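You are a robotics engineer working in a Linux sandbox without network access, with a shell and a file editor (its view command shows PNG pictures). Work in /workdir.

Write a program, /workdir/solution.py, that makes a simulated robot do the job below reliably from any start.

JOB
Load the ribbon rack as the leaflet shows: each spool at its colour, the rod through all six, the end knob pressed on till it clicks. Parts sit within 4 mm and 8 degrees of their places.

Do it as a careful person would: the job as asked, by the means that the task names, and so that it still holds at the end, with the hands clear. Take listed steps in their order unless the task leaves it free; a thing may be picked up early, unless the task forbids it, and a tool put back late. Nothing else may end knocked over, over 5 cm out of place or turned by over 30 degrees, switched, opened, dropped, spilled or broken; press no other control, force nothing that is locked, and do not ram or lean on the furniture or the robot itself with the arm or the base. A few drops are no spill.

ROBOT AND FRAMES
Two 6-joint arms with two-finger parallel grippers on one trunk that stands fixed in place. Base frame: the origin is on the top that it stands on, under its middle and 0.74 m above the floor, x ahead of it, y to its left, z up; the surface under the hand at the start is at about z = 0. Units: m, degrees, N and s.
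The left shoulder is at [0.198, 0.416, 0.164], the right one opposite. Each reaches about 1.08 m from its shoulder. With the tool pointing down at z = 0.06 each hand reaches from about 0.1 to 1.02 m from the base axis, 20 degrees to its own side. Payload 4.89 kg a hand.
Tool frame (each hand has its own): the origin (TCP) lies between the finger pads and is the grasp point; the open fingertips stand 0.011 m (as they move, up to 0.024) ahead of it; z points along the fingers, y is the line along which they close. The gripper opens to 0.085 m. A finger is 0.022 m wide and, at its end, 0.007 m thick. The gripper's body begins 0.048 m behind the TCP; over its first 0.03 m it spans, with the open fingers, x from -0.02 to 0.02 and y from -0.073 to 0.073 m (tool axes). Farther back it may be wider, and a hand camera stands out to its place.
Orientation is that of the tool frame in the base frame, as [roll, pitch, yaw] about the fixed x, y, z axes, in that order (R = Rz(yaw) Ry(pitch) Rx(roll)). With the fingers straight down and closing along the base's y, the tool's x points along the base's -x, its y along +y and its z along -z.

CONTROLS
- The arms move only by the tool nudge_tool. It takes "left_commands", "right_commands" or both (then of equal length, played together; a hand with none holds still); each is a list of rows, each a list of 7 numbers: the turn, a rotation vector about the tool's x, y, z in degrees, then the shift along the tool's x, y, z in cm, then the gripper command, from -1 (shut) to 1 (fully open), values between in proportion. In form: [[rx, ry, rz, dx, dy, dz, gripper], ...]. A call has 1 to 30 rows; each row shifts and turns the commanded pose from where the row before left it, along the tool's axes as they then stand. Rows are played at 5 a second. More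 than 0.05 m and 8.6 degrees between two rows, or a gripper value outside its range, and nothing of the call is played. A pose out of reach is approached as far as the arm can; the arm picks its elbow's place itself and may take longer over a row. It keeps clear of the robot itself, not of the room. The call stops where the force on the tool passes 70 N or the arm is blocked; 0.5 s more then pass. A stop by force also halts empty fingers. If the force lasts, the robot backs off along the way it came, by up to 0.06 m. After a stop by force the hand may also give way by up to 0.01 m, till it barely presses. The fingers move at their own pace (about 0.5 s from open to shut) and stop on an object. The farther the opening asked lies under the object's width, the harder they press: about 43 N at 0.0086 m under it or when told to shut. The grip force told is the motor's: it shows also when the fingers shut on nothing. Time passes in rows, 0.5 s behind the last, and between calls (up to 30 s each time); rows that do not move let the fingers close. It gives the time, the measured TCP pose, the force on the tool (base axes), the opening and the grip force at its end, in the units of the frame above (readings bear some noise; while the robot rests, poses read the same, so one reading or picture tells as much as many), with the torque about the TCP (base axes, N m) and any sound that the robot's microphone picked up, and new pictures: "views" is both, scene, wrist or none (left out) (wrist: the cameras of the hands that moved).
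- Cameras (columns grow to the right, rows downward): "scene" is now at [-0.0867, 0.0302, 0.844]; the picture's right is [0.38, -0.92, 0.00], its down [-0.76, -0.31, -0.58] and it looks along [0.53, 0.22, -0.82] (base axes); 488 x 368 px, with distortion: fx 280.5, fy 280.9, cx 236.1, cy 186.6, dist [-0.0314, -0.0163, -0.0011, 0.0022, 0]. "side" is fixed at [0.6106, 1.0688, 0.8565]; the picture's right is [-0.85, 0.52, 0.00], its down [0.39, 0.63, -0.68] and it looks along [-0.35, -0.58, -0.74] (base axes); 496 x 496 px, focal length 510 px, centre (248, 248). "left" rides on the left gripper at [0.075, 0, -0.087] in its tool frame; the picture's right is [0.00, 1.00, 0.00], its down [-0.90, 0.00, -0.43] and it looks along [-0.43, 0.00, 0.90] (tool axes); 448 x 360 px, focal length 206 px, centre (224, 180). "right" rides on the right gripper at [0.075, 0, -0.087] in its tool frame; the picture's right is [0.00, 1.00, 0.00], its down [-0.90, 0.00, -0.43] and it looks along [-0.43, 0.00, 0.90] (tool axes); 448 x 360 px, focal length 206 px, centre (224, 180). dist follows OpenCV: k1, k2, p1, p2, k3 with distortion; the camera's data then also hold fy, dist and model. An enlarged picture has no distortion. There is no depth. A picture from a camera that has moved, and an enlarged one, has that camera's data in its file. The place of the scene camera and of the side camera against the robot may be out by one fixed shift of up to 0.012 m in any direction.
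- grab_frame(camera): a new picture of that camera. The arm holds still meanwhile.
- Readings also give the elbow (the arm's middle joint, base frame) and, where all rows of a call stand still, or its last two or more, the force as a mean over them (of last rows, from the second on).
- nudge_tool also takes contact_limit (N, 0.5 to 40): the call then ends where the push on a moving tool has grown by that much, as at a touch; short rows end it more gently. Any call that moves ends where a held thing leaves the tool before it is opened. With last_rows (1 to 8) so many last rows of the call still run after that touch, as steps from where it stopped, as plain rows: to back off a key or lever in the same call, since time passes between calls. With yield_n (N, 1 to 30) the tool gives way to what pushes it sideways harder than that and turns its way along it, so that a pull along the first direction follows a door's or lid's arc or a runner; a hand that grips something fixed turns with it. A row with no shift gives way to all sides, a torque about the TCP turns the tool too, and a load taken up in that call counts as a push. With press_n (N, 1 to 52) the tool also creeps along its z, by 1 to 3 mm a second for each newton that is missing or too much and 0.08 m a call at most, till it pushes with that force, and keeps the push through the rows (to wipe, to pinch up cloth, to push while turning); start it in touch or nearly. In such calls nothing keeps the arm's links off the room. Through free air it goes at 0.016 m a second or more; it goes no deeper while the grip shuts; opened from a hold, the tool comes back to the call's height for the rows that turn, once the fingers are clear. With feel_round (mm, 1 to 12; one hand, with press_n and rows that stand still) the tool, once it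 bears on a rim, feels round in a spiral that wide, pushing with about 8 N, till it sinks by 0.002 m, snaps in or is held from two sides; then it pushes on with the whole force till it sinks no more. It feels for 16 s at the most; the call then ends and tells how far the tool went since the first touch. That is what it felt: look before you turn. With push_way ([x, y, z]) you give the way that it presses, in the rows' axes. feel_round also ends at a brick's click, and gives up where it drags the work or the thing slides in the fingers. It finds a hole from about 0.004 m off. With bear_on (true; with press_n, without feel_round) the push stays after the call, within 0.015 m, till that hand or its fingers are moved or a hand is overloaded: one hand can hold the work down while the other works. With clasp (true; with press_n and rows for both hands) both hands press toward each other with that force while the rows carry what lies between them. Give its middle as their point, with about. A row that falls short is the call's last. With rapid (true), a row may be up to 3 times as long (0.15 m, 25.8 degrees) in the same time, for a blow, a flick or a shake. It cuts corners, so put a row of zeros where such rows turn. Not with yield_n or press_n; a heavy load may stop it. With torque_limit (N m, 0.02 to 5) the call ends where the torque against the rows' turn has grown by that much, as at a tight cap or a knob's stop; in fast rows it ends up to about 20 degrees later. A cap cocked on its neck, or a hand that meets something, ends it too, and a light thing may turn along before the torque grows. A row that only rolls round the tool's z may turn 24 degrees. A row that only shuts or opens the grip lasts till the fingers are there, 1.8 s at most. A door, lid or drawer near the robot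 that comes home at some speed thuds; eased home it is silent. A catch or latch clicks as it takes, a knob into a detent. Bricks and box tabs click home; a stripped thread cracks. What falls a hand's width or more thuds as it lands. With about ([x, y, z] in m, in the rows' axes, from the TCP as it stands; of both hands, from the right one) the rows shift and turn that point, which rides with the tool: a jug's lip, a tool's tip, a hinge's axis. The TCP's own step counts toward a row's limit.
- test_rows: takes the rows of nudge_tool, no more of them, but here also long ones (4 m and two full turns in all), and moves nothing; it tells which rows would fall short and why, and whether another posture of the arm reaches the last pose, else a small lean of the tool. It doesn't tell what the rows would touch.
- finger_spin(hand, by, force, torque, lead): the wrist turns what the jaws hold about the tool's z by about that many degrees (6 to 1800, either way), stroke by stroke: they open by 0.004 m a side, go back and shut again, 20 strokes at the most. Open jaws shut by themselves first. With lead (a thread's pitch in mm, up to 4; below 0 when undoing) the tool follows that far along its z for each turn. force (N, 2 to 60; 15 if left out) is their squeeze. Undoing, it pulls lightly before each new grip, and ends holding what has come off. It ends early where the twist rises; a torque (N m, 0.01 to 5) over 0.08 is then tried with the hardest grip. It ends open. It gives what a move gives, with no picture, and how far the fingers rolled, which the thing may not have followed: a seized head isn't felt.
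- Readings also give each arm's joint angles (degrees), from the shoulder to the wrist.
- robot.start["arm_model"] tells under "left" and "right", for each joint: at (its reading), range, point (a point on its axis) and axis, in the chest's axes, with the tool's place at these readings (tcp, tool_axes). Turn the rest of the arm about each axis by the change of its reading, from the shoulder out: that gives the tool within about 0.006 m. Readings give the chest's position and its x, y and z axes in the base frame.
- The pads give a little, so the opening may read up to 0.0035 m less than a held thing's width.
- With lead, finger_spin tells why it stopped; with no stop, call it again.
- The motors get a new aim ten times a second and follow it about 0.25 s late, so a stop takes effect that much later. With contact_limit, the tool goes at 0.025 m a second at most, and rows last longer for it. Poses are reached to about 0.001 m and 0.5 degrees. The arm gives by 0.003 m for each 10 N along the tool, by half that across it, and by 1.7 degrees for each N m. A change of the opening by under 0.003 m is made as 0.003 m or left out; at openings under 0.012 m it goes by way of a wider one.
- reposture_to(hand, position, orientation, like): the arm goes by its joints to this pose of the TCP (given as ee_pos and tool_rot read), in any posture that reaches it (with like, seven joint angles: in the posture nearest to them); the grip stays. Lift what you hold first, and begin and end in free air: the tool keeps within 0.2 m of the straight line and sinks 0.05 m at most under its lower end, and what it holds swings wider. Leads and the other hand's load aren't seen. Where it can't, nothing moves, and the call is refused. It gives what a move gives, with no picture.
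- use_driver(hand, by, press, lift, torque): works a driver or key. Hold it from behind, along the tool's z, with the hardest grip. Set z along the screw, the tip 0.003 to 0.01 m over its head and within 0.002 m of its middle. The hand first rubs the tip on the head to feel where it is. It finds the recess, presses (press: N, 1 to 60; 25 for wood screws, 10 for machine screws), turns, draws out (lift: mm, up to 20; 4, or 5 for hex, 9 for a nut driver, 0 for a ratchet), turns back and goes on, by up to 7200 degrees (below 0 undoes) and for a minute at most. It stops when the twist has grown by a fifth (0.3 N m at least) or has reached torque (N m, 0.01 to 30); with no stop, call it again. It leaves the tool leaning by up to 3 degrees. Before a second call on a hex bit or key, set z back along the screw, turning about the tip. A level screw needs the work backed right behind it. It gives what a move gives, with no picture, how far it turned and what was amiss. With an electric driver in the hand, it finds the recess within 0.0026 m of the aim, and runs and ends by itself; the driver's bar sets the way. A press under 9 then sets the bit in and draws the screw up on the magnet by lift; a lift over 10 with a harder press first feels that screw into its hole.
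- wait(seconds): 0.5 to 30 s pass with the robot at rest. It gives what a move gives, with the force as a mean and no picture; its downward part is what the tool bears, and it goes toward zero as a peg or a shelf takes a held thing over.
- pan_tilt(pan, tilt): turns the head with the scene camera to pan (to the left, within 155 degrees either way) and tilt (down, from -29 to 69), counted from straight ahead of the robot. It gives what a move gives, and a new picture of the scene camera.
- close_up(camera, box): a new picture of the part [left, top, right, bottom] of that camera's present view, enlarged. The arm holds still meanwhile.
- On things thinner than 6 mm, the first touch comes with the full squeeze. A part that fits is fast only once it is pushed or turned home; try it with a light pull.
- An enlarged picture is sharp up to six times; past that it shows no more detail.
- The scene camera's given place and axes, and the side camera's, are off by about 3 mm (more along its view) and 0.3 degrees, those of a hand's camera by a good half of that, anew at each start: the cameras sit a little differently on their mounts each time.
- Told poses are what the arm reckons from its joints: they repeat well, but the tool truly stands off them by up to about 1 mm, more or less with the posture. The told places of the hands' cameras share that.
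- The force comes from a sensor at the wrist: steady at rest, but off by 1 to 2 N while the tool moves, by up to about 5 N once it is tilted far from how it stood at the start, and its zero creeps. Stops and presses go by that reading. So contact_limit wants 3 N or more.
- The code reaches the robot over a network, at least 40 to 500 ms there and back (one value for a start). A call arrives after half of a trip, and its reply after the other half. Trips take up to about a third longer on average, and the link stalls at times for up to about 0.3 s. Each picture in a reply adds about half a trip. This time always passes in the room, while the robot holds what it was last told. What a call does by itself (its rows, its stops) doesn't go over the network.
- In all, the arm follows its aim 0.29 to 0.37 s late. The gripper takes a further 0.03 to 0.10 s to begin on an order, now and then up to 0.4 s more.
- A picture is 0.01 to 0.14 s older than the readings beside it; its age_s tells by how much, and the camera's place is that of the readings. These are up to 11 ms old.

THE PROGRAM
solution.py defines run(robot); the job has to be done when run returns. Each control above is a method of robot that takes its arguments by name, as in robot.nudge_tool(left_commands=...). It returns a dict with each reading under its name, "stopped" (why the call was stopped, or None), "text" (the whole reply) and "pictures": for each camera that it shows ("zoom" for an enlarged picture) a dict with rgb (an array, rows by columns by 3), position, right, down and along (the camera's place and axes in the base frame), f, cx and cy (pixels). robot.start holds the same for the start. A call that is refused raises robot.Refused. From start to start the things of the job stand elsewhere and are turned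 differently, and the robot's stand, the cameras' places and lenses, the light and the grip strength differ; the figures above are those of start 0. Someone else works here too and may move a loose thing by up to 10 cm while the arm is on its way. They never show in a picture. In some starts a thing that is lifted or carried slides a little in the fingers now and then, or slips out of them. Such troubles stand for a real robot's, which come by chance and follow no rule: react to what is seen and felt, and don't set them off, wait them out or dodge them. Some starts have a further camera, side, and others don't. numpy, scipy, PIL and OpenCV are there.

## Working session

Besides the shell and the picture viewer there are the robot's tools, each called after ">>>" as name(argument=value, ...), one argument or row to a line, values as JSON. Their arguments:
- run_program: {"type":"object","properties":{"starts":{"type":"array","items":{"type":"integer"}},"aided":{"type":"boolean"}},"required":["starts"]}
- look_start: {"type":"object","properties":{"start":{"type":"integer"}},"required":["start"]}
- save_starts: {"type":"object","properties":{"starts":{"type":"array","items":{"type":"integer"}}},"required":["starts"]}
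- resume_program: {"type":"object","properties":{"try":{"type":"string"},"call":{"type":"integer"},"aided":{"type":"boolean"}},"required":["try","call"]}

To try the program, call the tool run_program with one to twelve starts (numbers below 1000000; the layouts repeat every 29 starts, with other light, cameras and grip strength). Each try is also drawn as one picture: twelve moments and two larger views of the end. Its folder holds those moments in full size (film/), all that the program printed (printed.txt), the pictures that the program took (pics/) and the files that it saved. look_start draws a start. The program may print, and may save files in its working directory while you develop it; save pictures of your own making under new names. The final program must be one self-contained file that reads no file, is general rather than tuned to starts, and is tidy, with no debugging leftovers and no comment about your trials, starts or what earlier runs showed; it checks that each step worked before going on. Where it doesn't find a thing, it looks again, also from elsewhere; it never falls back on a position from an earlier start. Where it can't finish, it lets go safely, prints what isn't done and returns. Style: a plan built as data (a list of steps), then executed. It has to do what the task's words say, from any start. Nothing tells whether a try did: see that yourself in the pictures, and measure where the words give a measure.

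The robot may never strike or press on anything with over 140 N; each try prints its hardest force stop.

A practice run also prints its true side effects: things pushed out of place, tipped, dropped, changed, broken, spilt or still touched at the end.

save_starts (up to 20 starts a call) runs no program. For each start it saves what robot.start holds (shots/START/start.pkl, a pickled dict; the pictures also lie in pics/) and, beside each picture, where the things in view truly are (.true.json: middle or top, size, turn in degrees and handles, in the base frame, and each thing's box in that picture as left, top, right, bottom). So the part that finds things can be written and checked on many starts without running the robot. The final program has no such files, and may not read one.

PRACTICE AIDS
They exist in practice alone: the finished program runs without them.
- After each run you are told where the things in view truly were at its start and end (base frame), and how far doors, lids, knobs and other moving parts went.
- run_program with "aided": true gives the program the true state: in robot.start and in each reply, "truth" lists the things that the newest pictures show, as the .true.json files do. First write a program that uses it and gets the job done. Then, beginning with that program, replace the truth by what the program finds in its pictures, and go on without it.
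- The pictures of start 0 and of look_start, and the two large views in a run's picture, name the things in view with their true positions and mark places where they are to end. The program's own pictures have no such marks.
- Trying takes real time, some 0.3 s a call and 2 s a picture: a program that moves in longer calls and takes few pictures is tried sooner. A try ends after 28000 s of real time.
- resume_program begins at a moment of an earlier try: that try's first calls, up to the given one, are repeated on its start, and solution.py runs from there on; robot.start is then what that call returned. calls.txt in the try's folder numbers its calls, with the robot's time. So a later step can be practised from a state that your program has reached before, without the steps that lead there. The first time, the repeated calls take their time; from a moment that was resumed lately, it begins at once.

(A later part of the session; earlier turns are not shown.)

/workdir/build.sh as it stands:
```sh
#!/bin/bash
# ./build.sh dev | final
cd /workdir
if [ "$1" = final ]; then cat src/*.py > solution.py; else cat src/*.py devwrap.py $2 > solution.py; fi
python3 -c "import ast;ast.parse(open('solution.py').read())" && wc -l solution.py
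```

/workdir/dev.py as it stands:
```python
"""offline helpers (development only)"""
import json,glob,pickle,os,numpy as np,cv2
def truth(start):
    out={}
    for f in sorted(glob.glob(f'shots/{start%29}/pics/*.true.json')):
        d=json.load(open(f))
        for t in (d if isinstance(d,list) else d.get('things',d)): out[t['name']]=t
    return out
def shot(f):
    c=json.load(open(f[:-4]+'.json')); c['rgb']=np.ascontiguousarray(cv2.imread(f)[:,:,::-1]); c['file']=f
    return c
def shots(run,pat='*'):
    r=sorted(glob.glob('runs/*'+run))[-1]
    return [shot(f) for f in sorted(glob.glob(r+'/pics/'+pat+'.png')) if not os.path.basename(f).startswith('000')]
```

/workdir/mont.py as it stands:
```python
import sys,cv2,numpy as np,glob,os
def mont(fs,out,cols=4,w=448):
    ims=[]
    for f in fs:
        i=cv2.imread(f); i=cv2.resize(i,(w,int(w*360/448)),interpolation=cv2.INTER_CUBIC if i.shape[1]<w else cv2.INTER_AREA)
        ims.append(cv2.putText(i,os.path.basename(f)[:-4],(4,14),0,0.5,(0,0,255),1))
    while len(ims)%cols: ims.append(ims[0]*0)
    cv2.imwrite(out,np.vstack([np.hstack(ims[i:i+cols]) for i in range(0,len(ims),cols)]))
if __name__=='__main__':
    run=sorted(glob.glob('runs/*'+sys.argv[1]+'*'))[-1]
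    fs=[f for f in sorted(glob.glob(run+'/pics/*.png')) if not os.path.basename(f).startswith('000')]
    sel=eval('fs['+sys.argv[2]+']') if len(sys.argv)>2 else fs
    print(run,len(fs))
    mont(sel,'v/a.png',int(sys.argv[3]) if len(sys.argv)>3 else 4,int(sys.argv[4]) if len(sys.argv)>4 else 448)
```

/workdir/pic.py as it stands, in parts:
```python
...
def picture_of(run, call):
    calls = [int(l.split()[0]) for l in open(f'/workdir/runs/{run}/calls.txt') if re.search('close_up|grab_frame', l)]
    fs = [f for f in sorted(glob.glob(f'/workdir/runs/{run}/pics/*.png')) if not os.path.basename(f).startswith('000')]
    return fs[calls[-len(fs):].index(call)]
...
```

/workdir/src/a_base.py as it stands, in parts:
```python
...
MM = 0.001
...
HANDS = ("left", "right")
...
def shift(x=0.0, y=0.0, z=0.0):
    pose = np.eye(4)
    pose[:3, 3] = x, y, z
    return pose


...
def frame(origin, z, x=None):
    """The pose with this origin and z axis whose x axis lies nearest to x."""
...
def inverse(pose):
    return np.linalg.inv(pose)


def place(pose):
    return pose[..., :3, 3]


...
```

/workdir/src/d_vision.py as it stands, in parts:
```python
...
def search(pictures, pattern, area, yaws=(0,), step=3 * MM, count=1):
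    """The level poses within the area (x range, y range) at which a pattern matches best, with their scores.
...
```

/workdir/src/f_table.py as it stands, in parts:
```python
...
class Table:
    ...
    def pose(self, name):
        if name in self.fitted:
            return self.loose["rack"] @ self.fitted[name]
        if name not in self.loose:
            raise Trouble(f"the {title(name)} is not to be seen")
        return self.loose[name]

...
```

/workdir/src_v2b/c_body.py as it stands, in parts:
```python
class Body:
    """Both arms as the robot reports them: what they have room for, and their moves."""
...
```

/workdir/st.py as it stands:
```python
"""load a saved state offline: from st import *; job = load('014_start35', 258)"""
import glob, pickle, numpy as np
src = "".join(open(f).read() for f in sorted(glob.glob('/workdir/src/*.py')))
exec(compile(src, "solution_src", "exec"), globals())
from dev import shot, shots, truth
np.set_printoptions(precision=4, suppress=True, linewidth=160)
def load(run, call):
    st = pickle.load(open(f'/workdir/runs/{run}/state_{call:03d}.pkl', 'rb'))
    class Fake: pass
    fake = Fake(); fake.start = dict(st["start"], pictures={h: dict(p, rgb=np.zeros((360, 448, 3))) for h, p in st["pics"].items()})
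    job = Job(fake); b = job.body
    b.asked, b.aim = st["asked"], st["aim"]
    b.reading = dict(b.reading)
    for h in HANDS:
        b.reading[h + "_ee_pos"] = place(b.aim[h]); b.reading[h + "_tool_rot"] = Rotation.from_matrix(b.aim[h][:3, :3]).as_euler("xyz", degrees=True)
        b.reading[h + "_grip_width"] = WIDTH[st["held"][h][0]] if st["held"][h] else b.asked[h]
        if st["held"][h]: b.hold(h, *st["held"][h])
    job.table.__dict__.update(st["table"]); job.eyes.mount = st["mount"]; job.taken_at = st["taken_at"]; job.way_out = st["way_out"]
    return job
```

```bash
cd /workdir && cat src/b_arm.py src/c_body.py; cat ed.py lg.sh x_hang.py x_slip.py
```

```text
# ---------------------------------------------------------------- the arms

def fingertip(opening):
    """How far the fingertips stand ahead of the TCP at this opening."""
    return math.sqrt(0.0575 ** 2 - (opening / 2 - 0.0055) ** 2) - 0.033


def finger_balls(opening):
    """Points on both fingers and their links, in the tool frame."""
    tip, inner = fingertip(opening), opening / 2
    pad = [(inner + out, tip - back) for back, thick in ((0, 7 * MM), (0.009, 8 * MM), (0.018, 0.01), (0.028, 0.013))
           for out in (0, thick)]
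    links = [(inner + out, tip - back) for out, back in ((0, 0.038), (0.015, 0.036), (0.03, 0.042), (0.031, 0.054))]
    knuckle = max(inner + 0.031, 0.064)
    links += [(links[-1][0] + (knuckle - links[-1][0]) * s, links[-1][1] + (-0.1 - links[-1][1]) * s)
              for s in (0.25, 0.5, 0.75, 1)]
    points = [(x, side * y, z) for outline, half in ((pad, FINGER_HALF), (links, 0.015))
              for y, z in outline for x in (-half, 0, half) for side in (-1, 1)]
    return as_balls(points)


PALM_BALLS = np.vstack([
    as_balls([(x, y, -0.05) for x in (-0.018, 0, 0.018) for y in (-0.03, -0.015, 0, 0.015, 0.03)], 3 * MM),
    as_balls(circle(0.031, -0.087, 12), 0.01),
    [(0, 0, -0.115, 0.043), (0.08, 0, -0.098, 0.024), (0.055, 0, -0.11, 0.015), (-0.042, 0, -0.098, 0.028)]])


class Arm:
    """The kinematics and the body of one arm; the left arm is the mirror image of the right one."""

    UPPER, FORE, OFFSET, WRIST, TOOL = 0.425, 0.392, 0.134, 0.1, 0.242
    LOW = np.array([-160, -85, 20, -55, 22, -170])
    HIGH = np.array([160, 100, 161, 262, 158, 170])

    def __init__(self, hand, start):
        self.mirror = np.array([1.0, -1.0 if hand == "left" else 1.0, 1.0])
        self.base = np.array(start["arm_model"][hand]["point"][0]) + start["chest position"]
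        self.column = as_balls([self.base - UP * drop for drop in (-0.01, 0.04, 0.09, 0.14)], 0.072)

    def joints(self, poses):
        """The joint angles that reach the poses; not a number where one is out of reach."""
        x, z = poses[..., :3, 0] * self.mirror, axis(poses) * self.mirror
        wrist = (place(poses) - self.base) * self.mirror - self.TOOL * z
        with np.errstate(invalid="ignore"):
            pan = (np.arctan2(wrist[..., 1], wrist[..., 0])
                   - np.arcsin(self.OFFSET / np.hypot(wrist[..., 0], wrist[..., 1])))
            ahead, aside = self._headings(pan)
            pitch = np.arctan2(-z[..., 2], (z * ahead).sum(-1))
            out = (wrist * ahead).sum(-1) - self.WRIST * np.sin(pitch)
            high = wrist[..., 2] - self.WRIST * np.cos(pitch)
            elbow = np.arccos((out ** 2 + high ** 2 - self.UPPER ** 2 - self.FORE ** 2) / (2 * self.UPPER * self.FORE))
        lift = np.arctan2(out, high) - np.arctan2(self.FORE * np.sin(elbow), self.UPPER + self.FORE * np.cos(elbow))
        back = -self._pointing(ahead, pitch)
        roll = np.arctan2((x * np.cross(z, back)).sum(-1), (x * back).sum(-1))
        swing = np.arccos(np.clip((z * aside).sum(-1), -1, 1))
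        return np.degrees(np.stack([pan, lift, elbow, lift + elbow + np.pi / 2 - pitch, swing, roll], -1))

    def slack(self, joints):
        """How many degrees the joints stay inside their ranges."""
        return np.nan_to_num(np.minimum(joints - self.LOW, self.HIGH - joints).min(-1), nan=-1.0)

    def poses(self, joints):
        _, _, _, link, wrist, z = self._chain(joints)
        roll = np.radians(joints[..., 5:])
        x = (-link * np.cos(roll) - np.cross(z, link) * np.sin(roll)) * self.mirror
        poses = np.tile(np.eye(4), joints.shape[:-1] + (1, 1))
        poses[..., :3, 3] = (wrist + self.TOOL * z) * self.mirror + self.base
        z = z * self.mirror
        poses[..., :3, :3] = np.stack([x, np.cross(z, x), z], -1)
        return poses

    def balls(self, joints):
        """Balls that enclose the upper arm, the forearm and the wrist."""
        aside, elbow, end, link, wrist, z = self._chain(joints)
        bend = end + self.OFFSET * aside

        def along(*rods):
            parts = [as_balls((a + (b - a) * s) * self.mirror + self.base, radius)
                     for a, b, radius, count in rods for s in np.linspace(0, 1, count)]
            return np.stack(parts, -2)

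        return (along((0.06 * aside, 0.155 * aside, 0.064, 3), (0.138 * aside, elbow + 0.138 * aside, 0.058, 9)),
                along((elbow, elbow + 0.15 * aside, 0.062, 3), (elbow, end, 0.048, 9)),
                along((end, bend, 0.047, 4), (bend - 0.015 * link, wrist, 0.047, 3),
                      (wrist - 0.015 * z, wrist + 0.1 * z, 0.046, 4)))

    def _chain(self, joints):
        pan, lift, elbow, bend, swing, _ = np.moveaxis(np.radians(joints), -1, 0)
        ahead, aside = self._headings(pan)
        pitch = lift + elbow + np.pi / 2 - bend
        middle = self.UPPER * self._pointing(ahead, lift)
        end = middle + self.FORE * self._pointing(ahead, lift + elbow)
        link = self._pointing(ahead, pitch)
        z = np.sin(swing)[..., None] * self._pointing(ahead, pitch + np.pi / 2) + np.cos(swing)[..., None] * aside
        return aside, middle, end, link, end + self.OFFSET * aside + self.WRIST * link, z

    @staticmethod
    def _headings(pan):
        cos, sin, zero = np.cos(pan), np.sin(pan), np.zeros_like(pan)
        return np.stack([cos, sin, zero], -1), np.stack([-sin, cos, zero], -1)

    @staticmethod
    def _pointing(ahead, from_upright):
        return np.sin(from_upright)[..., None] * ahead + np.cos(from_upright)[..., None] * UP


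class Body:
    """Both arms as the robot reports them: what they have room for, and their moves."""

    ROW_STEP, ROW_SWING, ROW_JOINT = 0.04, 8.0, 10.0
    TRAVEL_ROOM, LINK_MARGIN = 0.012, 8 * MM

    def __init__(self, robot):
        self.robot = robot
        self.reading = robot.start
        self.arms = {hand: Arm(hand, robot.start) for hand in HANDS}
        self.aim = {hand: self.pose(hand) for hand in HANDS}
        self.asked = {hand: FULL_OPENING for hand in HANDS}
        self.held = {hand: None for hand in HANDS}
        self.load = {hand: None for hand in HANDS}
        self.clicked = False

    # What the robot tells.

    def pose(self, hand):
        pose = shift(*self.reading[hand + "_ee_pos"])
        pose[:3, :3] = Rotation.from_euler("xyz", self.reading[hand + "_tool_rot"], degrees=True).as_matrix()
        return pose

    def opening(self, hand):
        return self.reading[hand + "_grip_width"]

    def force(self, hand):
        return np.array(self.reading[hand + "_ft_force"])

    def call(self, control, **arguments):
        try:
            reply = getattr(self.robot, control)(**arguments)
        except self.robot.Refused as refusal:
            raise Trouble(f"{control} was refused: {refusal}") from None
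        if "left_ee_pos" in reply:
            self.reading = reply
        self.clicked |= bool(re.search(r"heard:.*(snap|click)", reply["text"]))
        return reply

    def hold(self, hand, name, pose):
        """Note that the hand holds a part at this pose in its tool frame."""
        self.held[hand], self.load[hand] = (name, pose), balls_of(name, pose)

    def forget(self, hand):
        self.held[hand] = self.load[hand] = None

    def check_grips(self):
        for hand in HANDS:
            name, _ = self.held[hand] or (None, None)
            if name and self.opening(hand) < 4 * MM:
                self.forget(hand)
                raise Trouble(f"the {title(name)} has slipped out of the fingers")

    # Room.

    def outline(self, hand, poses, opening=FULL_OPENING):
        """The balls of the whole arm and hand at each pose."""
        links = self.arms[hand].balls(self.arms[hand].joints(poses))
        return np.concatenate([*links, carried(poses, np.vstack([PALM_BALLS, finger_balls(opening)]))], 1)

    def standing(self, hand):
        """The balls of the arm and its load as they stand now."""
        poses = self.aim[hand][None]
        parts = [self.outline(hand, poses, self.opening(hand))[0], self.arms[hand].column]
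        if self.load[hand] is not None:
            parts.append(carried(poses, self.load[hand])[0])
        return np.vstack(parts)

    def room(self, hand, poses, solids, opening=FULL_OPENING, load=None, others=None):
        """The least clearance of arm, hand and load at each pose; negative where it cannot be taken.

        `others` are the balls of the other arm; left out, only its fixed column counts.
        Forearm and wrist feel no touch, so they keep a margin from the solids.
        """
        arm, poses = self.arms[hand], np.reshape(poses, (-1, 4, 4))
        joints = arm.joints(poses)
        reached = np.flatnonzero(arm.slack(joints) > 0)
        room = np.full(len(poses), -1.0)
        others = self.arms[OTHER[hand]].column if others is None else others
        tool = np.vstack([PALM_BALLS, finger_balls(opening)] + ([] if load is None else [load]))
        for chunk in np.array_split(reached, math.ceil(len(reached) / 150)) if len(reached) else ():
            upper, fore, wrist = arm.balls(joints[chunk])
            held = carried(poses[chunk], tool)
            end = np.concatenate([wrist, held], 1)
            moving = np.concatenate([upper, fore, end], 1)
            padded = np.concatenate([fore, wrist], 1) + [0, 0, 0, self.LINK_MARGIN]
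            room[chunk] = np.min([room_around(np.concatenate([upper, padded, held], 1), solids),
                                  room_between(moving, others), room_between(end, arm.column),
                                  room_between(end, upper), room_between(held, fore)], 0)
        return room

    def strain(self, hand, poses):
        """A cost that grows as the arm nears a joint's end or has to reach far."""
        arm = self.arms[hand]
        joints = arm.joints(poses)
        cost = np.exp(-arm.slack(joints) / 8) + np.exp((40 - joints[..., 2]) / 25) * 0.5
        return np.nan_to_num(cost, nan=9.0)

    # Routes through free air.

    def route(self, hand, goal, solids, others=None):
        """Legs of closely spaced poses that lead to the goal with room to spare, or None."""
        arm, start = self.arms[hand], self.aim[hand]

        def room(poses):
            return self.room(hand, poses, solids, self.opening(hand), self.load[hand], others)

        def swing(a, b):
            first, last = arm.joints(a), arm.joints(b)
            count = math.ceil(np.nan_to_num(np.abs(last - first).max()) / 1.5) + 2
            return arm.poses(np.linspace(first, last, count)[1:])

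        def glide(a, b):
            poses = swing(a, b)
            poses[:, :3, 3] = np.linspace(place(a), place(b), len(poses) + 1)[1:]
            return poses

        def at_height(pose, z):
            return raised(pose, z - pose[2, 3])

        def ways():
            yield from ([way(start, goal)] for way in (glide, swing))
            tops = max(start[2, 3], goal[2, 3]) + np.array([0, 0.03, 0.07, 0.15, 0.3])
            for top, way in itertools.product(tops, (glide, swing)):
                a, b = at_height(start, top), at_height(goal, top)
                yield [straight(start, a), way(a, b), straight(b, goal)]
            random = np.random.default_rng(0)
            for spread in np.linspace(8, 45, 150):
                a, b = (raised(pose, random.uniform(0, 0.15)) for pose in (start, goal))
                via = arm.poses((arm.joints(a) + arm.joints(b)) / 2 + random.normal(0, spread, 6))
                if np.isfinite(via).all() and room(via)[0] > self.TRAVEL_ROOM:
                    yield [straight(start, a), swing(a, via), swing(via, b), straight(b, goal)]

        here, there = room([start, goal])
        if there <= 0:
            return None
        needed = min(self.TRAVEL_ROOM, here, there) - MM
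        for legs in ways():
            poses = np.concatenate([start[None], *legs])
            smooth = np.abs(np.diff(arm.joints(poses), axis=0)).max() < self.ROW_JOINT
            if smooth and room(poses[::4]).min() > needed and room(poses).min() > needed:
                return legs
        return None

    def follow(self, hand, legs):
        """Play a route, with a short rest at each corner. Rows add up, so the aim is then set by the reading."""
        arm, waypoints = self.arms[hand], []
        start = last = self.aim[hand]
        for leg in legs:
            if len(leg) == 1 and distance(last, leg[0]) < 0.1 * MM and np.allclose(last, leg[0], atol=1e-3):
                continue
            for pose, following in zip(leg, leg[1:]):
                if (distance(last, following) > self.ROW_STEP
                        or np.linalg.norm(rotation_between(last, following)) > self.ROW_SWING
                        or np.abs(arm.joints(following) - arm.joints(last)).max() > self.ROW_JOINT):
                    waypoints.append(pose)
                    last = pose
            last = leg[-1]
            waypoints += [last, last]
        if waypoints:
            self.expect_free(hand, self.play({hand: waypoints[:-1]}), 5 * MM + 0.015 * distance(start, last))
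            pose = self.pose(hand)
            self.aim[hand] = pose @ turn(*rotation_between(pose, last) * 0.6)

    # Moves.

    def play(self, waypoints, **options):
        """Send each hand through its waypoints, one a row. Returns why the robot stopped, or None."""
        count = max(len(poses) for poses in waypoints.values())
        for first in range(0, count, 30):
            rows = {}
            for hand, poses in waypoints.items():
                rows[hand + "_commands"] = [self._row(hand, poses[min(i, len(poses) - 1)])
                                            for i in range(first, min(count, first + 30))]
            try:
                stopped = self.call("nudge_tool", **rows, **options)["stopped"]
            except Trouble:
                self.aim.update({hand: self.pose(hand) for hand in waypoints})
                raise
            if stopped:
                self.aim.update({hand: self.pose(hand) for hand in waypoints})
            self.check_grips()
            if stopped:
                return stopped
        return None

    def _row(self, hand, pose):
        last, self.aim[hand] = self.aim[hand], pose
        step = last[:3, :3].T @ (place(pose) - place(last))
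        grip = 2 * self.asked[hand] / FULL_OPENING - 1
        return [float(v) for v in (*rotation_between(last, pose), *step * 100, grip)]

    def expect_free(self, hand, stopped, slack=5 * MM):
        """Raise unless the hand has come to its aim unhindered."""
        if stopped:
            raise Trouble(f"the {hand} hand was stopped on its way: {stopped}")
        pose = self.pose(hand)
        if distance(pose, self.aim[hand]) > slack or np.linalg.norm(rotation_between(pose, self.aim[hand])) > 2.5:
            self.aim[hand] = pose
            raise Trouble(f"the {hand} hand fell short of its aim")

    def slide(self, hand, goal, step=0.025):
        """A straight move through free air."""
        self.expect_free(hand, self.play({hand: straight(self.aim[hand], goal, step, self.ROW_SWING)}))

    def feel(self, hand, goal, limit, step=5 * MM):
        """A slow straight move that ends at a touch, with the aim left on its line. Returns whether it touched."""
        start = self.aim[hand]
        stopped = self.play({hand: straight(start, goal, step)}, contact_limit=limit)
        if stopped and "force" not in stopped:
            raise Trouble(f"the {hand} hand was stopped on its way: {stopped}")
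        if stopped and "line" in stopped:
            path = straight(start, goal, 0.1 * MM)
            self.aim[hand] = path[np.argmin(np.linalg.norm(place(path) - place(self.pose(hand)), axis=1))]
        return bool(stopped)

    def set_opening(self, hand, opening):
        """Open or shut the fingers and return the opening that they reach."""
        if opening != self.asked[hand]:
            self.asked[hand] = opening
            self.play({hand: [self.aim[hand]]})
        return self.opening(hand)
def sub(path, old, new, count=1):
    path = "/workdir/" + path
    s = open(path).read()
    assert old in s, (path, old)
    open(path, "w").write(s.replace(old, new) if count == 0 else s.replace(old, new, count))
#!/bin/bash
# ./lg.sh RUNPREFIX [pattern]
cd /workdir; for d in runs/$1*; do echo "--- $d"; grep -E "${2:-TROUBLE|heard|STOP [^t]}" $d/log.txt | cut -c1-${3:-200}; tail -n 4 $d/printed.txt | cut -c1-250; done

Job.HELD_PRESS = 7.0
_push = Job.push_knob
def _p(self):
    self.body.call("wait", seconds=3.0)
    rack = self.table.pose("rack")
    self.eyes.close("left", key_points("knob", rack @ KNOB_HOME))
    t = _TRUTH.get("rod end knob"); print("hanging:", t and (np.round(apply(inverse(rack), t["centre"]) * 1000, 1), t["tilt"]))
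    _push(self)
Job.push_knob = _p

def run(robot):
    job = Job(robot); body, table = job.body, job.table
    _SKIP[0] = None
    for lean, spare, side in [(0, s * MM, 0) for s in (9, 11, 12, 13, 14, 15)] + [(l, s * MM, 0) for l in (10, 20, 35) for s in (12, 14)]:
        pose = table.pose("knob")
        def g(spin):
            if lean: return pose @ turn(z=spin) @ leaning_grip(KNOB_HALF, 0.022, lean, spare)
            return pose @ turn(z=spin) @ shift(side, 0, KNOB_HALF - spare - fingertip(0.022))
        grips = np.array([g(s) for s in range(0, 360, 12)])
        cost = job.planner.cost("left", grips, [0.022, 0.046], ["knob"]) + job.planner.effort("left", grips)
        if not job.take("left", "knob", grips[cost.argmin()]):
            print("moved"); continue
        z0 = body.pose("left")[2, 3]; f0 = body.force("left"); out = []; aim0 = body.aim["left"]
        for i in range(16):
            body.play({"left": [raised(body.aim["left"], -1.2 * MM)]})
            f = (body.force("left") - f0)[2]; dz = (z0 - body.pose("left")[2, 3]) / MM
            out.append(f"{f:.0f}/{dz:.1f}")
            if f > 45 or dz > 5: break
        print(lean, spare, side, "grip", body.reading["left_grasp_force"], body.opening("left"), " ".join(out))
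        body.play({"left": straight(body.aim["left"], raised(aim0, -dz * MM), 3 * MM)})
        job.release("left", 0.046); table.loose["knob"] = pose
        job.rise("left", 0.085)
```

```bash
cd /workdir && ls runs/023_start91 | head -20; head -c 1500 runs/023_start91/calls.txt; echo; ls runs/023_start91/pics | tail -8; cat $(ls runs/023_start91/pics/*zoom*.json | tail -3 | head -1); echo; grep -n -A14 "== press the knob" runs/023_start91/log.txt | tail -16 | cut -c1-200; cat pic.py | head -30
```

```text
calls.txt
film
film.png
log.txt
pics
printed.txt
solution.py
state_000.pkl
state_005.pkl
state_009.pkl
state_019.pkl
state_032.pkl
state_039.pkl
state_054.pkl
state_083.pkl
state_089.pkl
state_092.pkl
state_095.pkl
state_099.pkl
state_105.pkl
1 1.2 s nudge_tool
2 4.9 s nudge_tool
3 5.1 s grab_frame
4 10.1 s nudge_tool
5 10.3 s grab_frame
6 12.7 s nudge_tool
7 12.8 s close_up
8 16.1 s nudge_tool
9 16.3 s close_up
10 19.1 s nudge_tool
11 19.2 s close_up
12 23.9 s nudge_tool
13 24.1 s close_up
14 27.7 s nudge_tool
15 27.9 s close_up
16 31.8 s nudge_tool
17 32.0 s close_up
18 35.4 s nudge_tool
19 35.6 s close_up
20 38.7 s nudge_tool
21 44.6 s nudge_tool
22 44.9 s close_up
23 48.3 s nudge_tool
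24 53.6 s nudge_tool
25 53.8 s close_up
26 60.8 s nudge_tool
27 63.8 s nudge_tool
28 64.0 s close_up
29 68.0 s nudge_tool
30 68.2 s close_up
31 71.8 s nudge_tool
32 72.0 s close_up
33 76.0 s nudge_tool
34 79.0 s nudge_tool
35 79.2 s close_up
36 82.0 s nudge_tool
37 82.2 s close_up
38 85.5 s nudge_tool
39 85.6 s close_up
40 89.5 s nudge_tool
41 94.7 s nudge_tool
42 94.8 s close_up
43 96.9 s nudge_tool
44 100.1 s nudge_tool
45 102.1 s nudge_tool
46 103.3 s nudge_tool
47 106.7 s nudge_tool
48 108.3 s nudge_tool
49 110.4 s nudge_tool
50 111.7 s nudge_tool
51 113.1 s nudge_tool
52 114.8 s nudge_tool
53 116.3 s nudge_tool
54 116.5 s close_up
55 122.8 s nudge_tool
56 123.0 s close_up
57 125.0 s nudge_tool
58 128.3 s nudge_tool
59 130.4 s nudge_tool
60 131.7 s nudge_tool
61 135.5 s nudge_tool
62 137.2 s nudge_tool
63 139.2 s nudge_tool
64 140.5 s nudge_tool
65 142.0 s nudge_tool
66 143.7 s nudge_tool
67 145.9 s nudge_tool
68 146.1 s close_up
69 148.2 s nudge_tool
70 151.4 s nudge_tool
71 153.3 s nudge_tool
72 154.6 s nudge_tool
73 157.9 
364_zoom.json
364_zoom.png
366_zoom.json
366_zoom.png
377_zoom.json
377_zoom.png
396_zoom.json
396_zoom.png
{"position": [0.3988, 0.5776, 0.1248], "right": [0.9795, -0.2013, -0.0035], "down": [-0.0952, -0.4789, 0.8726], "along": [-0.1774, -0.8544, -0.4883], "f": 961.1, "cx": 238.0, "cy": 19.0, "age_s": 0.031}
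418:== press the knob on at the red end (call 299, cpu 18)
419-  #300 t=593.8   left x1 at [552.8, 285.4, 359.7] miss [-0.2, 0.4, -0.1] 0.18deg F [0.3, 0.5, -0.4] w 46.3  
420-  #301 t=597.1   right x12 at [418.8, -58.6, 360.8] miss [-0.3, -0.3, 0.1] 0.28deg F [-0.2, -0.2, 0.3] w 46.1  
421-  #302 t=600.6   left x13 at [464.3, 550.9, 121.2] miss [0.1, 1.2, 0.8] 0.21deg F [-0.2, -1.2, 2.0] w 46.3  
422-  #303 t=None close_up {'camera': 'left', 'box': [180, 211, 269, 283]}   
423-    locate knob: [471.2, 539.1, 20.0] z[0.0, -0.0, -1.0] yaw 0.0 ERR [1.2, -0.9, 0.0] true yaw -159.0 tilt 0
424-  #304 t=603.0  {'cl': 5.0} left x6 at [464.4, 551.2, 95.3] miss [0.0, 0.3, -0.1] 0.27deg F [-0.5, -0.9, 1.4] w 46.3  
425-  #305 t=606.3  {'cl': 5.0} left x12 at [464.5, 550.5, 35.2] miss [0.1, -0.4, -0.2] 0.24deg F [-1.0, -0.6, 1.9] w 46.3  
426-  #306 t=607.5   left x1 at [464.5, 550.5, 35.2] miss [0.1, -0.4, -0.2] 0.32deg F [-1.5, -0.3, 2.2] w 21.6  
427-  #307 t=608.8   left x2 at [464.3, 550.5, 65.1] miss [-0.1, -0.4, -0.3] 0.32deg F [-0.8, -0.6, 1.2] w 21.6  
428-  #308 t=610.0   right x1 at [418.7, -58.3, 360.7] miss [-0.1, 0.3, -0.1] 0.46deg F [0.2, -0.3, 0.1] w 30.0  
429-  #309 t=616.9   left x30 at [62.5, 928.6, 359.9] miss [0.1, -0.9, -0.8] 0.23deg F [0.0, 0.3, 0.2] w 21.6  
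430-  #310 t=620.5   right x13 at [308.8, 276.5, 191.3] miss [0.6, 0.6, 0.7] 0.22deg F [0.4, -0.5, 0.8] w 30.0  
431-  #311 t=None close_up {'camera': 'right', 'box': [96, 11, 326, 196]}   
432-    fit [340.5, 311.0, 9.0] z[0.0, 0.0, 1.0] yaw -101.7 moved [-0.0, -0.2, 0.0] found [1.0, 1.0, 1.0, 1.0]
"""pic.py RUN call [call ...]: montage of the pictures taken at these calls"""
import sys, glob, os, re
from mont import mont
def picture_of(run, call):
    calls = [int(l.split()[0]) for l in open(f'/workdir/runs/{run}/calls.txt') if re.search('close_up|grab_frame', l)]
    fs = [f for f in sorted(glob.glob(f'/workdir/runs/{run}/pics/*.png')) if not os.path.basename(f).startswith('000')]
    return fs[calls[-len(fs):].index(call)]
if __name__ == '__main__':
    fs = [picture_of(sys.argv[1], int(c)) for c in sys.argv[2:]]
    print(fs); mont(fs, 'v/a.png', min(3, len(fs)), 520)
```

```bash
cd /workdir && cat > t6.py <<'E'
from st import *
import re, sys
from pic import picture_of
for run in sys.argv[1:]:
    st = pickle.load(open(f'runs/{run}/state_000.pkl', 'rb'))
    lens = {}
    for h in HANDS:
        t0 = shift(*st["start"][h + "_ee_pos"]); t0[:3, :3] = Rotation.from_euler("xyz", st["start"][h + "_tool_rot"], degrees=True).as_matrix()
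        p = st["pics"][h]; lens[h] = inverse(t0) @ frame(p["position"], p["along"], p["right"])
        print(run, h, np.round(place(lens[h]) / MM, 1))
    last = {}; out = []
    for l in open(f'runs/{run}/log.txt'):
        for m in re.finditer(r"(left|right) x\d+ at (\[.*?\])", l): last[m[1]] = np.array(eval(m[2]))
        m = re.match(r"\s+#(\d+) t=\S+ (close_up|grab_frame) {'camera': '(\w+)'", l)
        if m:
            try: s = shot(picture_of(run, int(m[1])))
            except Exception as e: continue
            tool = frame(s["position"], s["along"], s["right"]) @ inverse(lens[m[3]])
            out.append((int(m[1]), m[3][0], np.round(place(tool) / MM - last[m[3]], 1).tolist()))
    print(out)
E
python3 t6.py 023_start91 023_start89
```

```text
023_start91 left [ 74.3  -0.7 -86.8]
023_start91 right [ 74.   -0.1 -87.6]
[(3, 'r', [-0.1, -0.0, 0.2]), (5, 'l', [0.3, -0.2, -0.1]), (7, 'l', [-0.2, -0.4, -0.2]), (9, 'l', [0.2, -0.1, 0.3]), (11, 'l', [0.3, -0.0, 0.5]), (13, 'l', [2.2, -0.8, -0.3]), (15, 'l', [1.0, 0.6, 0.6]), (17, 'l', [0.0, -1.0, 0.2]), (19, 'l', [1.2, -2.5, 0.1]), (22, 'r', [0.7, -1.3, -0.5]), (25, 'r', [2.0, -0.1, 0.1]), (28, 'r', [0.3, 0.7, 0.9]), (30, 'r', [0.2, -0.4, -0.5]), (32, 'r', [1.7, -1.0, -0.9]), (35, 'l', [0.4, -1.3, -0.2]), (37, 'l', [0.2, 0.1, -0.0]), (39, 'l', [0.2, 0.0, -0.1]), (42, 'l', [1.7, -2.0, 0.2]), (54, 'l', [0.1, -1.9, -0.1]), (56, 'l', [0.6, -1.3, 0.5]), (68, 'l', [0.0, -1.4, 0.2]), (74, 'l', [0.2, -1.6, 0.2]), (86, 'l', [0.6, -0.4, 0.4]), (97, 'l', [0.3, -0.0, 0.1]), (99, 'l', [0.4, 0.2, -0.3]), (101, 'l', [0.5, 0.3, 0.3]), (103, 'l', [0.3, -0.2, -0.1]), (105, 'l', [0.4, -0.1, -0.0]), (108, 'l', [1.3, -0.3, 0.8]), (120, 'l', [1.5, 0.1, -0.1]), (126, 'l', [0.3, -1.4, 0.1]), (138, 'l', [1.0, -0.1, 0.8]), (150, 'l', [-0.1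, -0.5, -0.1]), (158, 'l', [0.2, -1.5, -0.0]), (170, 'l', [1.9, -0.4, 0.8]), (182, 'l', [1.2, 0.0, 0.3]), (188, 'l', [2.2, -0.2, 0.1]), (197, 'l', [1.6, -0.6, 0.7]), (210, 'l', [0.3, 0.1, 0.1]), (217, 'l', [2.1, -0.6, 0.0]), (229, 'l', [1.1, -0.5, 0.7]), (241, 'l', [0.5, -1.9, -0.1]), (248, 'l', [2.1, -0.1, 0.2]), (259, 'l', [0.4, 0.3, 0.3]), (261, 'r', [2.2, -0.7, -0.2]), (272, 'l', [0.8, 0.1, 0.3]), (274, 'l', [0.4, 0.2, -0.2]), (286, 'r', [-0.1, -0.2, 0.2]), (299, 'r', [0.3, -1.1, -0.1]), (303, 'l', [0.5, -1.3, 0.5]), (311, 'r', [0.4, -1.3, 0.1]), (317, 'l', [0.2, -0.5, -0.1]), (319, 'l', [2.2, -0.0, -0.4]), (330, 'l', [2.2, -0.0, -0.4]), (348, 'l', [1.9, -0.3, 0.2])]
023_start89 left [ 76.2  -0.7 -86.6]
023_start89 right [ 75.4  -1.  -87.6]
[(3, 'r', [-0.2, 0.4, 0.2]), (5, 'l', [-0.3, -0.2, 0.3]), (7, 'l', [-0.0, 0.5, 0.4]), (9, 'l', [-0.1, 0.1, 0.4]), (11, 'l', [0.4, -1.1, 0.4]), (13, 'l', [-1.3, -1.7, 0.5]), (15, 'l', [0.3, -0.8, 0.6]), (17, 'l', [-0.7, 0.6, 0.3]), (19, 'l', [-2.2, -0.4, 0.8]), (22, 'r', [0.9, -0.5, 0.1]), (24, 'r', [0.6, -0.8, 0.1]), (26, 'r', [0.5, -0.1, 0.2]), (28, 'r', [-1.3, 0.1, 0.0]), (30, 'r', [-0.9, -1.3, -0.4]), (33, 'l', [0.1, 0.5, 0.4]), (35, 'l', [0.1, 0.2, 0.1]), (37, 'l', [-0.2, 0.1, 0.5]), (40, 'l', [0.0, -1.9, 0.3]), (54, 'l', [0.3, -1.1, 0.3]), (56, 'l', [0.5, 0.6, -1.2]), (69, 'l', [-0.1, 0.2, 0.2]), (75, 'l', [-1.6, 0.5, 0.2]), (87, 'l', [-0.9, 0.6, -0.4]), (99, 'l', [-0.5, 0.7, 0.6]), (105, 'l', [-2.0, 0.0, 0.2]), (117, 'l', [0.9, 0.1, -0.5]), (130, 'l', [-0.6, 0.8, 0.7]), (136, 'l', [-2.0, 0.2, 0.3]), (148, 'l', [0.3, -0.3, -0.9]), (160, 'l', [-1.8, -1.9, 0.5]), (167, 'l', [-0.5, -1.8, 0.2]), (179, 'l', [0.4, -1.6, -0.5]), (191, 'l', [0.4, -0.6, 0.0]), (198, 'l', [-0.2, -2.1, 0.2]), (208, 'l', [0.2, 0.4, -0.8]), (220, 'l', [-2.4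, -0.3, 0.4]), (227, 'l', [-0.3, -1.4, 0.1]), (238, 'l', [0.1, -0.4, 0.6]), (240, 'r', [-1.1, -1.9, -0.0]), (250, 'l', [0.2, 0.7, 0.8]), (252, 'l', [-1.1, -1.8, 1.1]), (263, 'r', [-0.6, 0.6, -0.2]), (274, 'r', [0.9, -1.0, -0.1]), (277, 'l', [-2.3, -1.1, -0.6]), (285, 'r', [0.7, -1.0, -0.1]), (291, 'l', [-1.6, 0.6, 0.3]), (293, 'l', [-0.3, -1.2, 1.1]), (313, 'l', [0.0, -0.2, 0.5]), (315, 'l', [0.2, -0.3, 0.4]), (317, 'l', [0.5, 0.4, 0.2]), (320, 'r', [0.8, -1.0, 0.0]), (323, 'l', [-0.3, -0.1, 0.5]), (325, 'l', [0.1, -0.3, 0.2]), (328, 'l', [-2.4, -1.5, -1.0]), (337, 'r', [0.3, -1.2, 0.5]), (343, 'l', [-1.7, 0.1, 0.2]), (345, 'l', [-0.3, -1.0, 0.8]), (365, 'l', [0.5, 0.3, 0.4]), (367, 'l', [0.2, 0.0, 0.1]), (369, 'l', [0.1, 0.1, 0.7]), (372, 'r', [0.7, -1.3, -0.1]), (375, 'l', [0.4, 0.1, 0.4]), (377, 'l', [0.1, -0.2, 0.7]), (380, 'l', [-2.3, -1.3, -0.7]), (387, 'r', [1.1, -1.2, 0.3]), (393, 'l', [-1.3, 0.3, 0.1]), (395, 'l', [0.1, -1.2, 0.8]), (408, 'l', [-0.2, -1.2, 0.9]), (426, 'l', [0.0, -1.7, 0.7])]
```

```bash
cd /workdir && cat > t6.py <<'E'
from st import *
import re, sys, json, os
for run in sorted(os.path.basename(d) for d in glob.glob('runs/023_*') + glob.glob('runs/016_*')):
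    calls = [int(l.split()[0]) for l in open(f'/workdir/runs/{run}/calls.txt') if re.search('close_up|grab_frame', l)]
    fs = [f for f in sorted(glob.glob(f'/workdir/runs/{run}/pics/*.json')) if not os.path.basename(f).startswith('000') and 'true' not in f]
    fs = dict(zip(calls[-len(fs):], fs))
    last = {}; data = {h: [] for h in HANDS}; errs = {h: [] for h in HANDS}; cam = None; cal = False
    for l in open(f'runs/{run}/log.txt'):
        for m in re.finditer(r"(left|right) x\d+ at (\[.*?\])", l): last[m[1]] = np.array(eval(m[2]))
        m = re.match(r"\s+#(\d+) t=\S+ (close_up|grab_frame) {'camera': '(\w+)'", l)
        if m and int(m[1]) in fs:
            s = json.load(open(fs[int(m[1])])); cam = m[3]
            data[m[3]].append((frame(s["position"], s["along"], s["right"]), last[m[3]]))
        if l.startswith("== put the red"): cal = True
        m = re.search(r"locate (red|orange|yellow|green|blue|purple|knob):.*ERR (\[.*?\])", l)
        if m and cal: errs[cam].append(eval(m[2]))
    for h in HANDS:
        A = np.vstack([np.hstack([p[:3, :3], np.eye(3)]) for p, _ in data[h]]); b = np.concatenate([place(p) / MM - t for p, t in data[h]])
        x = np.linalg.lstsq(A, b, rcond=None)[0]; r = (A @ x - b).reshape(-1, 3)
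        print(run, h[0], len(r), "c", np.round(x[:3], 1), "e", np.round(x[3:], 1), "rms", np.round(r.std(0), 2), "ERR", np.round(np.median(errs[h], 0), 1) if errs[h] else "", len(errs[h]))
E
python3 t6.py
```

```text
016_start58 l 51 c [   0.   -30.2 -111. ] e [-0.5  0.8 -0.1] rms [0.2  0.18 0.18] ERR [-0.6  0.4  0.2] 18
016_start58 r 14 c [   0.1  -30.3 -110.9] e [-0.5  0.1  0.4] rms [0.16 0.13 0.2 ] ERR  0
016_start59 l 18 c [  -0.1  -30.2 -111.2] e [ 0.3  1.1 -0.3] rms [0.17 0.16 0.15] ERR [0.7 0.6 0. ] 7
016_start59 r 39 c [  -0.1  -30.2 -111.1] e [-0.2  0.6  0.3] rms [0.19 0.17 0.17] ERR [0.1 0.8 0.9] 13
016_start65 l 18 c [   0.   -30.2 -111.1] e [-1.3  0.3 -0.3] rms [0.22 0.13 0.18] ERR [-1.5  0.2  0. ] 7
016_start65 r 43 c [  -0.1  -30.1 -111.2] e [-0.8 -0.3  0.2] rms [0.21 0.19 0.23] ERR [-1.2 -0.6  1. ] 16
016_start74 l 40 c [  -0.   -30.1 -111.1] e [-0.5  0.9 -0.2] rms [0.17 0.21 0.16] ERR [-0.1  1.2  0. ] 15
016_start74 r 10 c [  -0.   -30.5 -110.8] e [-0.4  0.3  0.8] rms [0.13 0.11 0.2 ] ERR  0
016_start75 l 39 c [   0.   -30.2 -111.1] e [-0.7 -0.5 -0.1] rms [0.2  0.19 0.18] ERR [-0.4 -0.6  0.4] 14
016_start75 r 10 c [   0.2  -30.3 -110.9] e [-0.2 -0.7  0.5] rms [0.17 0.11 0.14] ERR  0
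016_start77 l 38 c [   0.   -30.1 -111.1] e [-1.2  0.7 -0.3] rms [0.2  0.24 0.16] ERR [-1.1  0.6  0.1] 15
016_start77 r 10 c [  -0.1  -30.1 -111.6] e [-0.6 -0.  -0. ] rms [0.24 0.19 0.32] ERR  0
016_start78 l 38 c [   0.1  -30.2 -111.1] e [-0.3 -1.  -0.2] rms [0.17 0.23 0.22] ERR [-0.4 -0.9  0. ] 13
016_start78 r 10 c [   0.   -30.2 -110.9] e [ 0.3 -0.7  0.4] rms [0.2  0.14 0.19] ERR  0
016_start79 l 40 c [   0.1  -30.2 -111.2] e [ 1.  -0.8 -0.3] rms [0.24 0.22 0.18] ERR [ 1.4 -0.8  0. ] 14
016_start79 r 11 c [   0.   -30.3 -110.8] e [ 0.8 -0.2  0.6] rms [0.19 0.17 0.18] ERR  0
016_start81 l 36 c [  -0.   -30.2 -111.1] e [ 1.2  0.6 -0.4] rms [0.14 0.17 0.14] ERR [1.2 0.6 0. ] 13
016_start81 r 10 c [  -0.   -30.3 -111. ] e [0.4 0.8 0.4] rms [0.17 0.15 0.12] ERR  0
016_start83 l 12 c [   0.1  -30.2 -111.1] e [ 1.4 -0.2 -0.3] rms [0.19 0.22 0.33] ERR [ 1.9 -1.2  0. ] 1
016_start83 r 42 c [   0.   -30.2 -111.1] e [0.9 0.4 0.4] rms [0.25 0.2  0.19] ERR [1.  0.  0.5] 15
016_start84 l 38 c [   0.   -30.2 -111. ] e [ 0.4 -0.8 -0.1] rms [0.24 0.21 0.25] ERR [ 0.5 -0.7  0. ] 13
016_start84 r 10 c [   0.1  -30.4 -110.9] e [ 0.5 -0.5  0.6] rms [0.15 0.14 0.16] ERR  0
016_start85 l 20 c [  -0.   -30.1 -111.1] e [-1.1  0.3 -0.2] rms [0.23 0.24 0.22] ERR [-0.8 -0.2  0. ] 3
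016_start85 r 44 c [  -0.   -30.2 -111.1] e [-0.7 -0.2  0.2] rms [0.19 0.2  0.2 ] ERR [-0.7 -0.4  0.3] 14
023_start100 l 53 c [   0.   -30.2 -111. ] e [-0.3 -1.4 -0.2] rms [0.22 0.19 0.16] ERR [-0.1 -1.3  0. ] 21
023_start100 r 10 c [   0.1  -30.2 -110.9] e [ 0.4 -1.1  0.6] rms [0.22 0.16 0.16] ERR  0
023_start101 l 39 c [  -0.   -30.2 -111.1] e [ 1.1  0.5 -0.3] rms [0.11 0.18 0.19] ERR [1.  0.8 0. ] 13
023_start101 r 10 c [  -0.   -30.2 -111. ] e [0.3 0.7 0.4] rms [0.2  0.19 0.17] ERR  0
023_start102 l 43 c [   0.   -30.3 -110.9] e [ 1.3  0.2 -0.2] rms [0.16 0.16 0.21] ERR [1.4 0.4 0.2] 14
023_start102 r 16 c [  -0.   -30.1 -111.3] e [0.6 0.8 0.2] rms [0.14 0.26 0.23] ERR  0
023_start104 l 34 c [  -0.1  -30.1 -111.1] e [ 1.3  0.2 -0.3] rms [0.21 0.25 0.16] ERR [1.1 0.7 0. ] 19
023_start104 r 6 c [  -0.   -30.3 -111.1] e [0.8 0.4 0.4] rms [0.1  0.08 0.23] ERR  0
023_start87 l 38 c [   0.   -30.2 -111.1] e [-0.8  0.1 -0.2] rms [0.22 0.22 0.2 ] ERR [-0.9 -0.3  0.5] 15
023_start87 r 10 c [   0.1  -30.3 -110.9] e [-0.4 -0.4  0.3] rms [0.19 0.2  0.21] ERR  0
023_start89 l 55 c [   0.   -30.2 -111.3] e [-1.  -0.7 -0.4] rms [0.24 0.24 0.2 ] ERR [-0.8 -0.6  0. ] 17
023_start89 r 14 c [   0.1  -30.2 -111.5] e [-0.3 -0.7  0. ] rms [0.22 0.22 0.25] ERR  0
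023_start91 l 45 c [   0.   -30.1 -111.2] e [ 1.2 -0.9 -0.4] rms [0.16 0.17 0.2 ] ERR [ 1.4 -1.5  0. ] 20
023_start91 r 10 c [   0.1  -30.1 -111.4] e [ 1.  -0.1 -0. ] rms [0.14 0.16 0.24] ERR  0
023_start93 l 39 c [   0.1  -30.2 -111. ] e [ 1.   0.1 -0.2] rms [0.19 0.13 0.19] ERR [1.3 0.2 0. ] 13
023_start93 r 10 c [  -0.1  -30.3 -110.9] e [0.5 0.5 0.4] rms [0.13 0.16 0.28] ERR  0
023_start95 l 40 c [  -0.   -30.3 -111.1] e [-0.1  1.4 -0.4] rms [0.18 0.23 0.19] ERR [0.  1.2 0. ] 14
023_start95 r 10 c [   0.1  -30.2 -111.2] e [-0.5  0.5  0.4] rms [0.13 0.18 0.19] ERR  0
023_start96 l 43 c [   0.   -30.2 -111.1] e [ 1.  -0.8 -0.2] rms [0.19 0.18 0.19] ERR [ 0.8 -0.7  0.4] 17
023_start96 r 10 c [   0.1  -30.2 -111.2] e [ 0.7 -0.   0.3] rms [0.21 0.17 0.33] ERR  0
023_start97 l 40 c [   0.1  -30.1 -111.2] e [-0.3 -1.  -0.3] rms [0.2  0.16 0.19] ERR [ 0.2 -0.8  0. ] 14
023_start97 r 10 c [   0.2  -30.3 -110.8] e [ 0.2 -0.7  0.6] rms [0.2  0.15 0.28] ERR  0
023_start99 l 72 c [  -0.1  -30.3 -110.9] e [-0.4  1.2 -0.1] rms [0.17 0.19 0.17] ERR [-0.4  1.8  0. ] 37
023_start99 r 15 c [  -0.1  -30.1 -111.3] e [-0.6  0.5  0.2] rms [0.16 0.16 0.22] ERR  0
```

```bash
cd /workdir && cat > x_cam.py <<'E'

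_rec = []
_c2 = Body.call
def _rec_call(self, control, **k):
    before = {h: self.pose(h) for h in HANDS}
    r = _c2(self, control, **k)
    if control in ("close_up", "grab_frame"):
        s = r["pictures"]["zoom" if control == "close_up" else k["camera"]]
        _c2(self, "wait", seconds=1.0)
        _rec.append((k["camera"], before[k["camera"]], frame(s["position"], s["along"], s["right"]), self.pose(k["camera"])))
        _pickle.dump(_rec, open("cam.pkl", "wb"))
    return r
Body.call = _rec_call
PLAN = PLAN[:5]
E
./build.sh dev x_cam.py
```

```text
2039 solution.py
```

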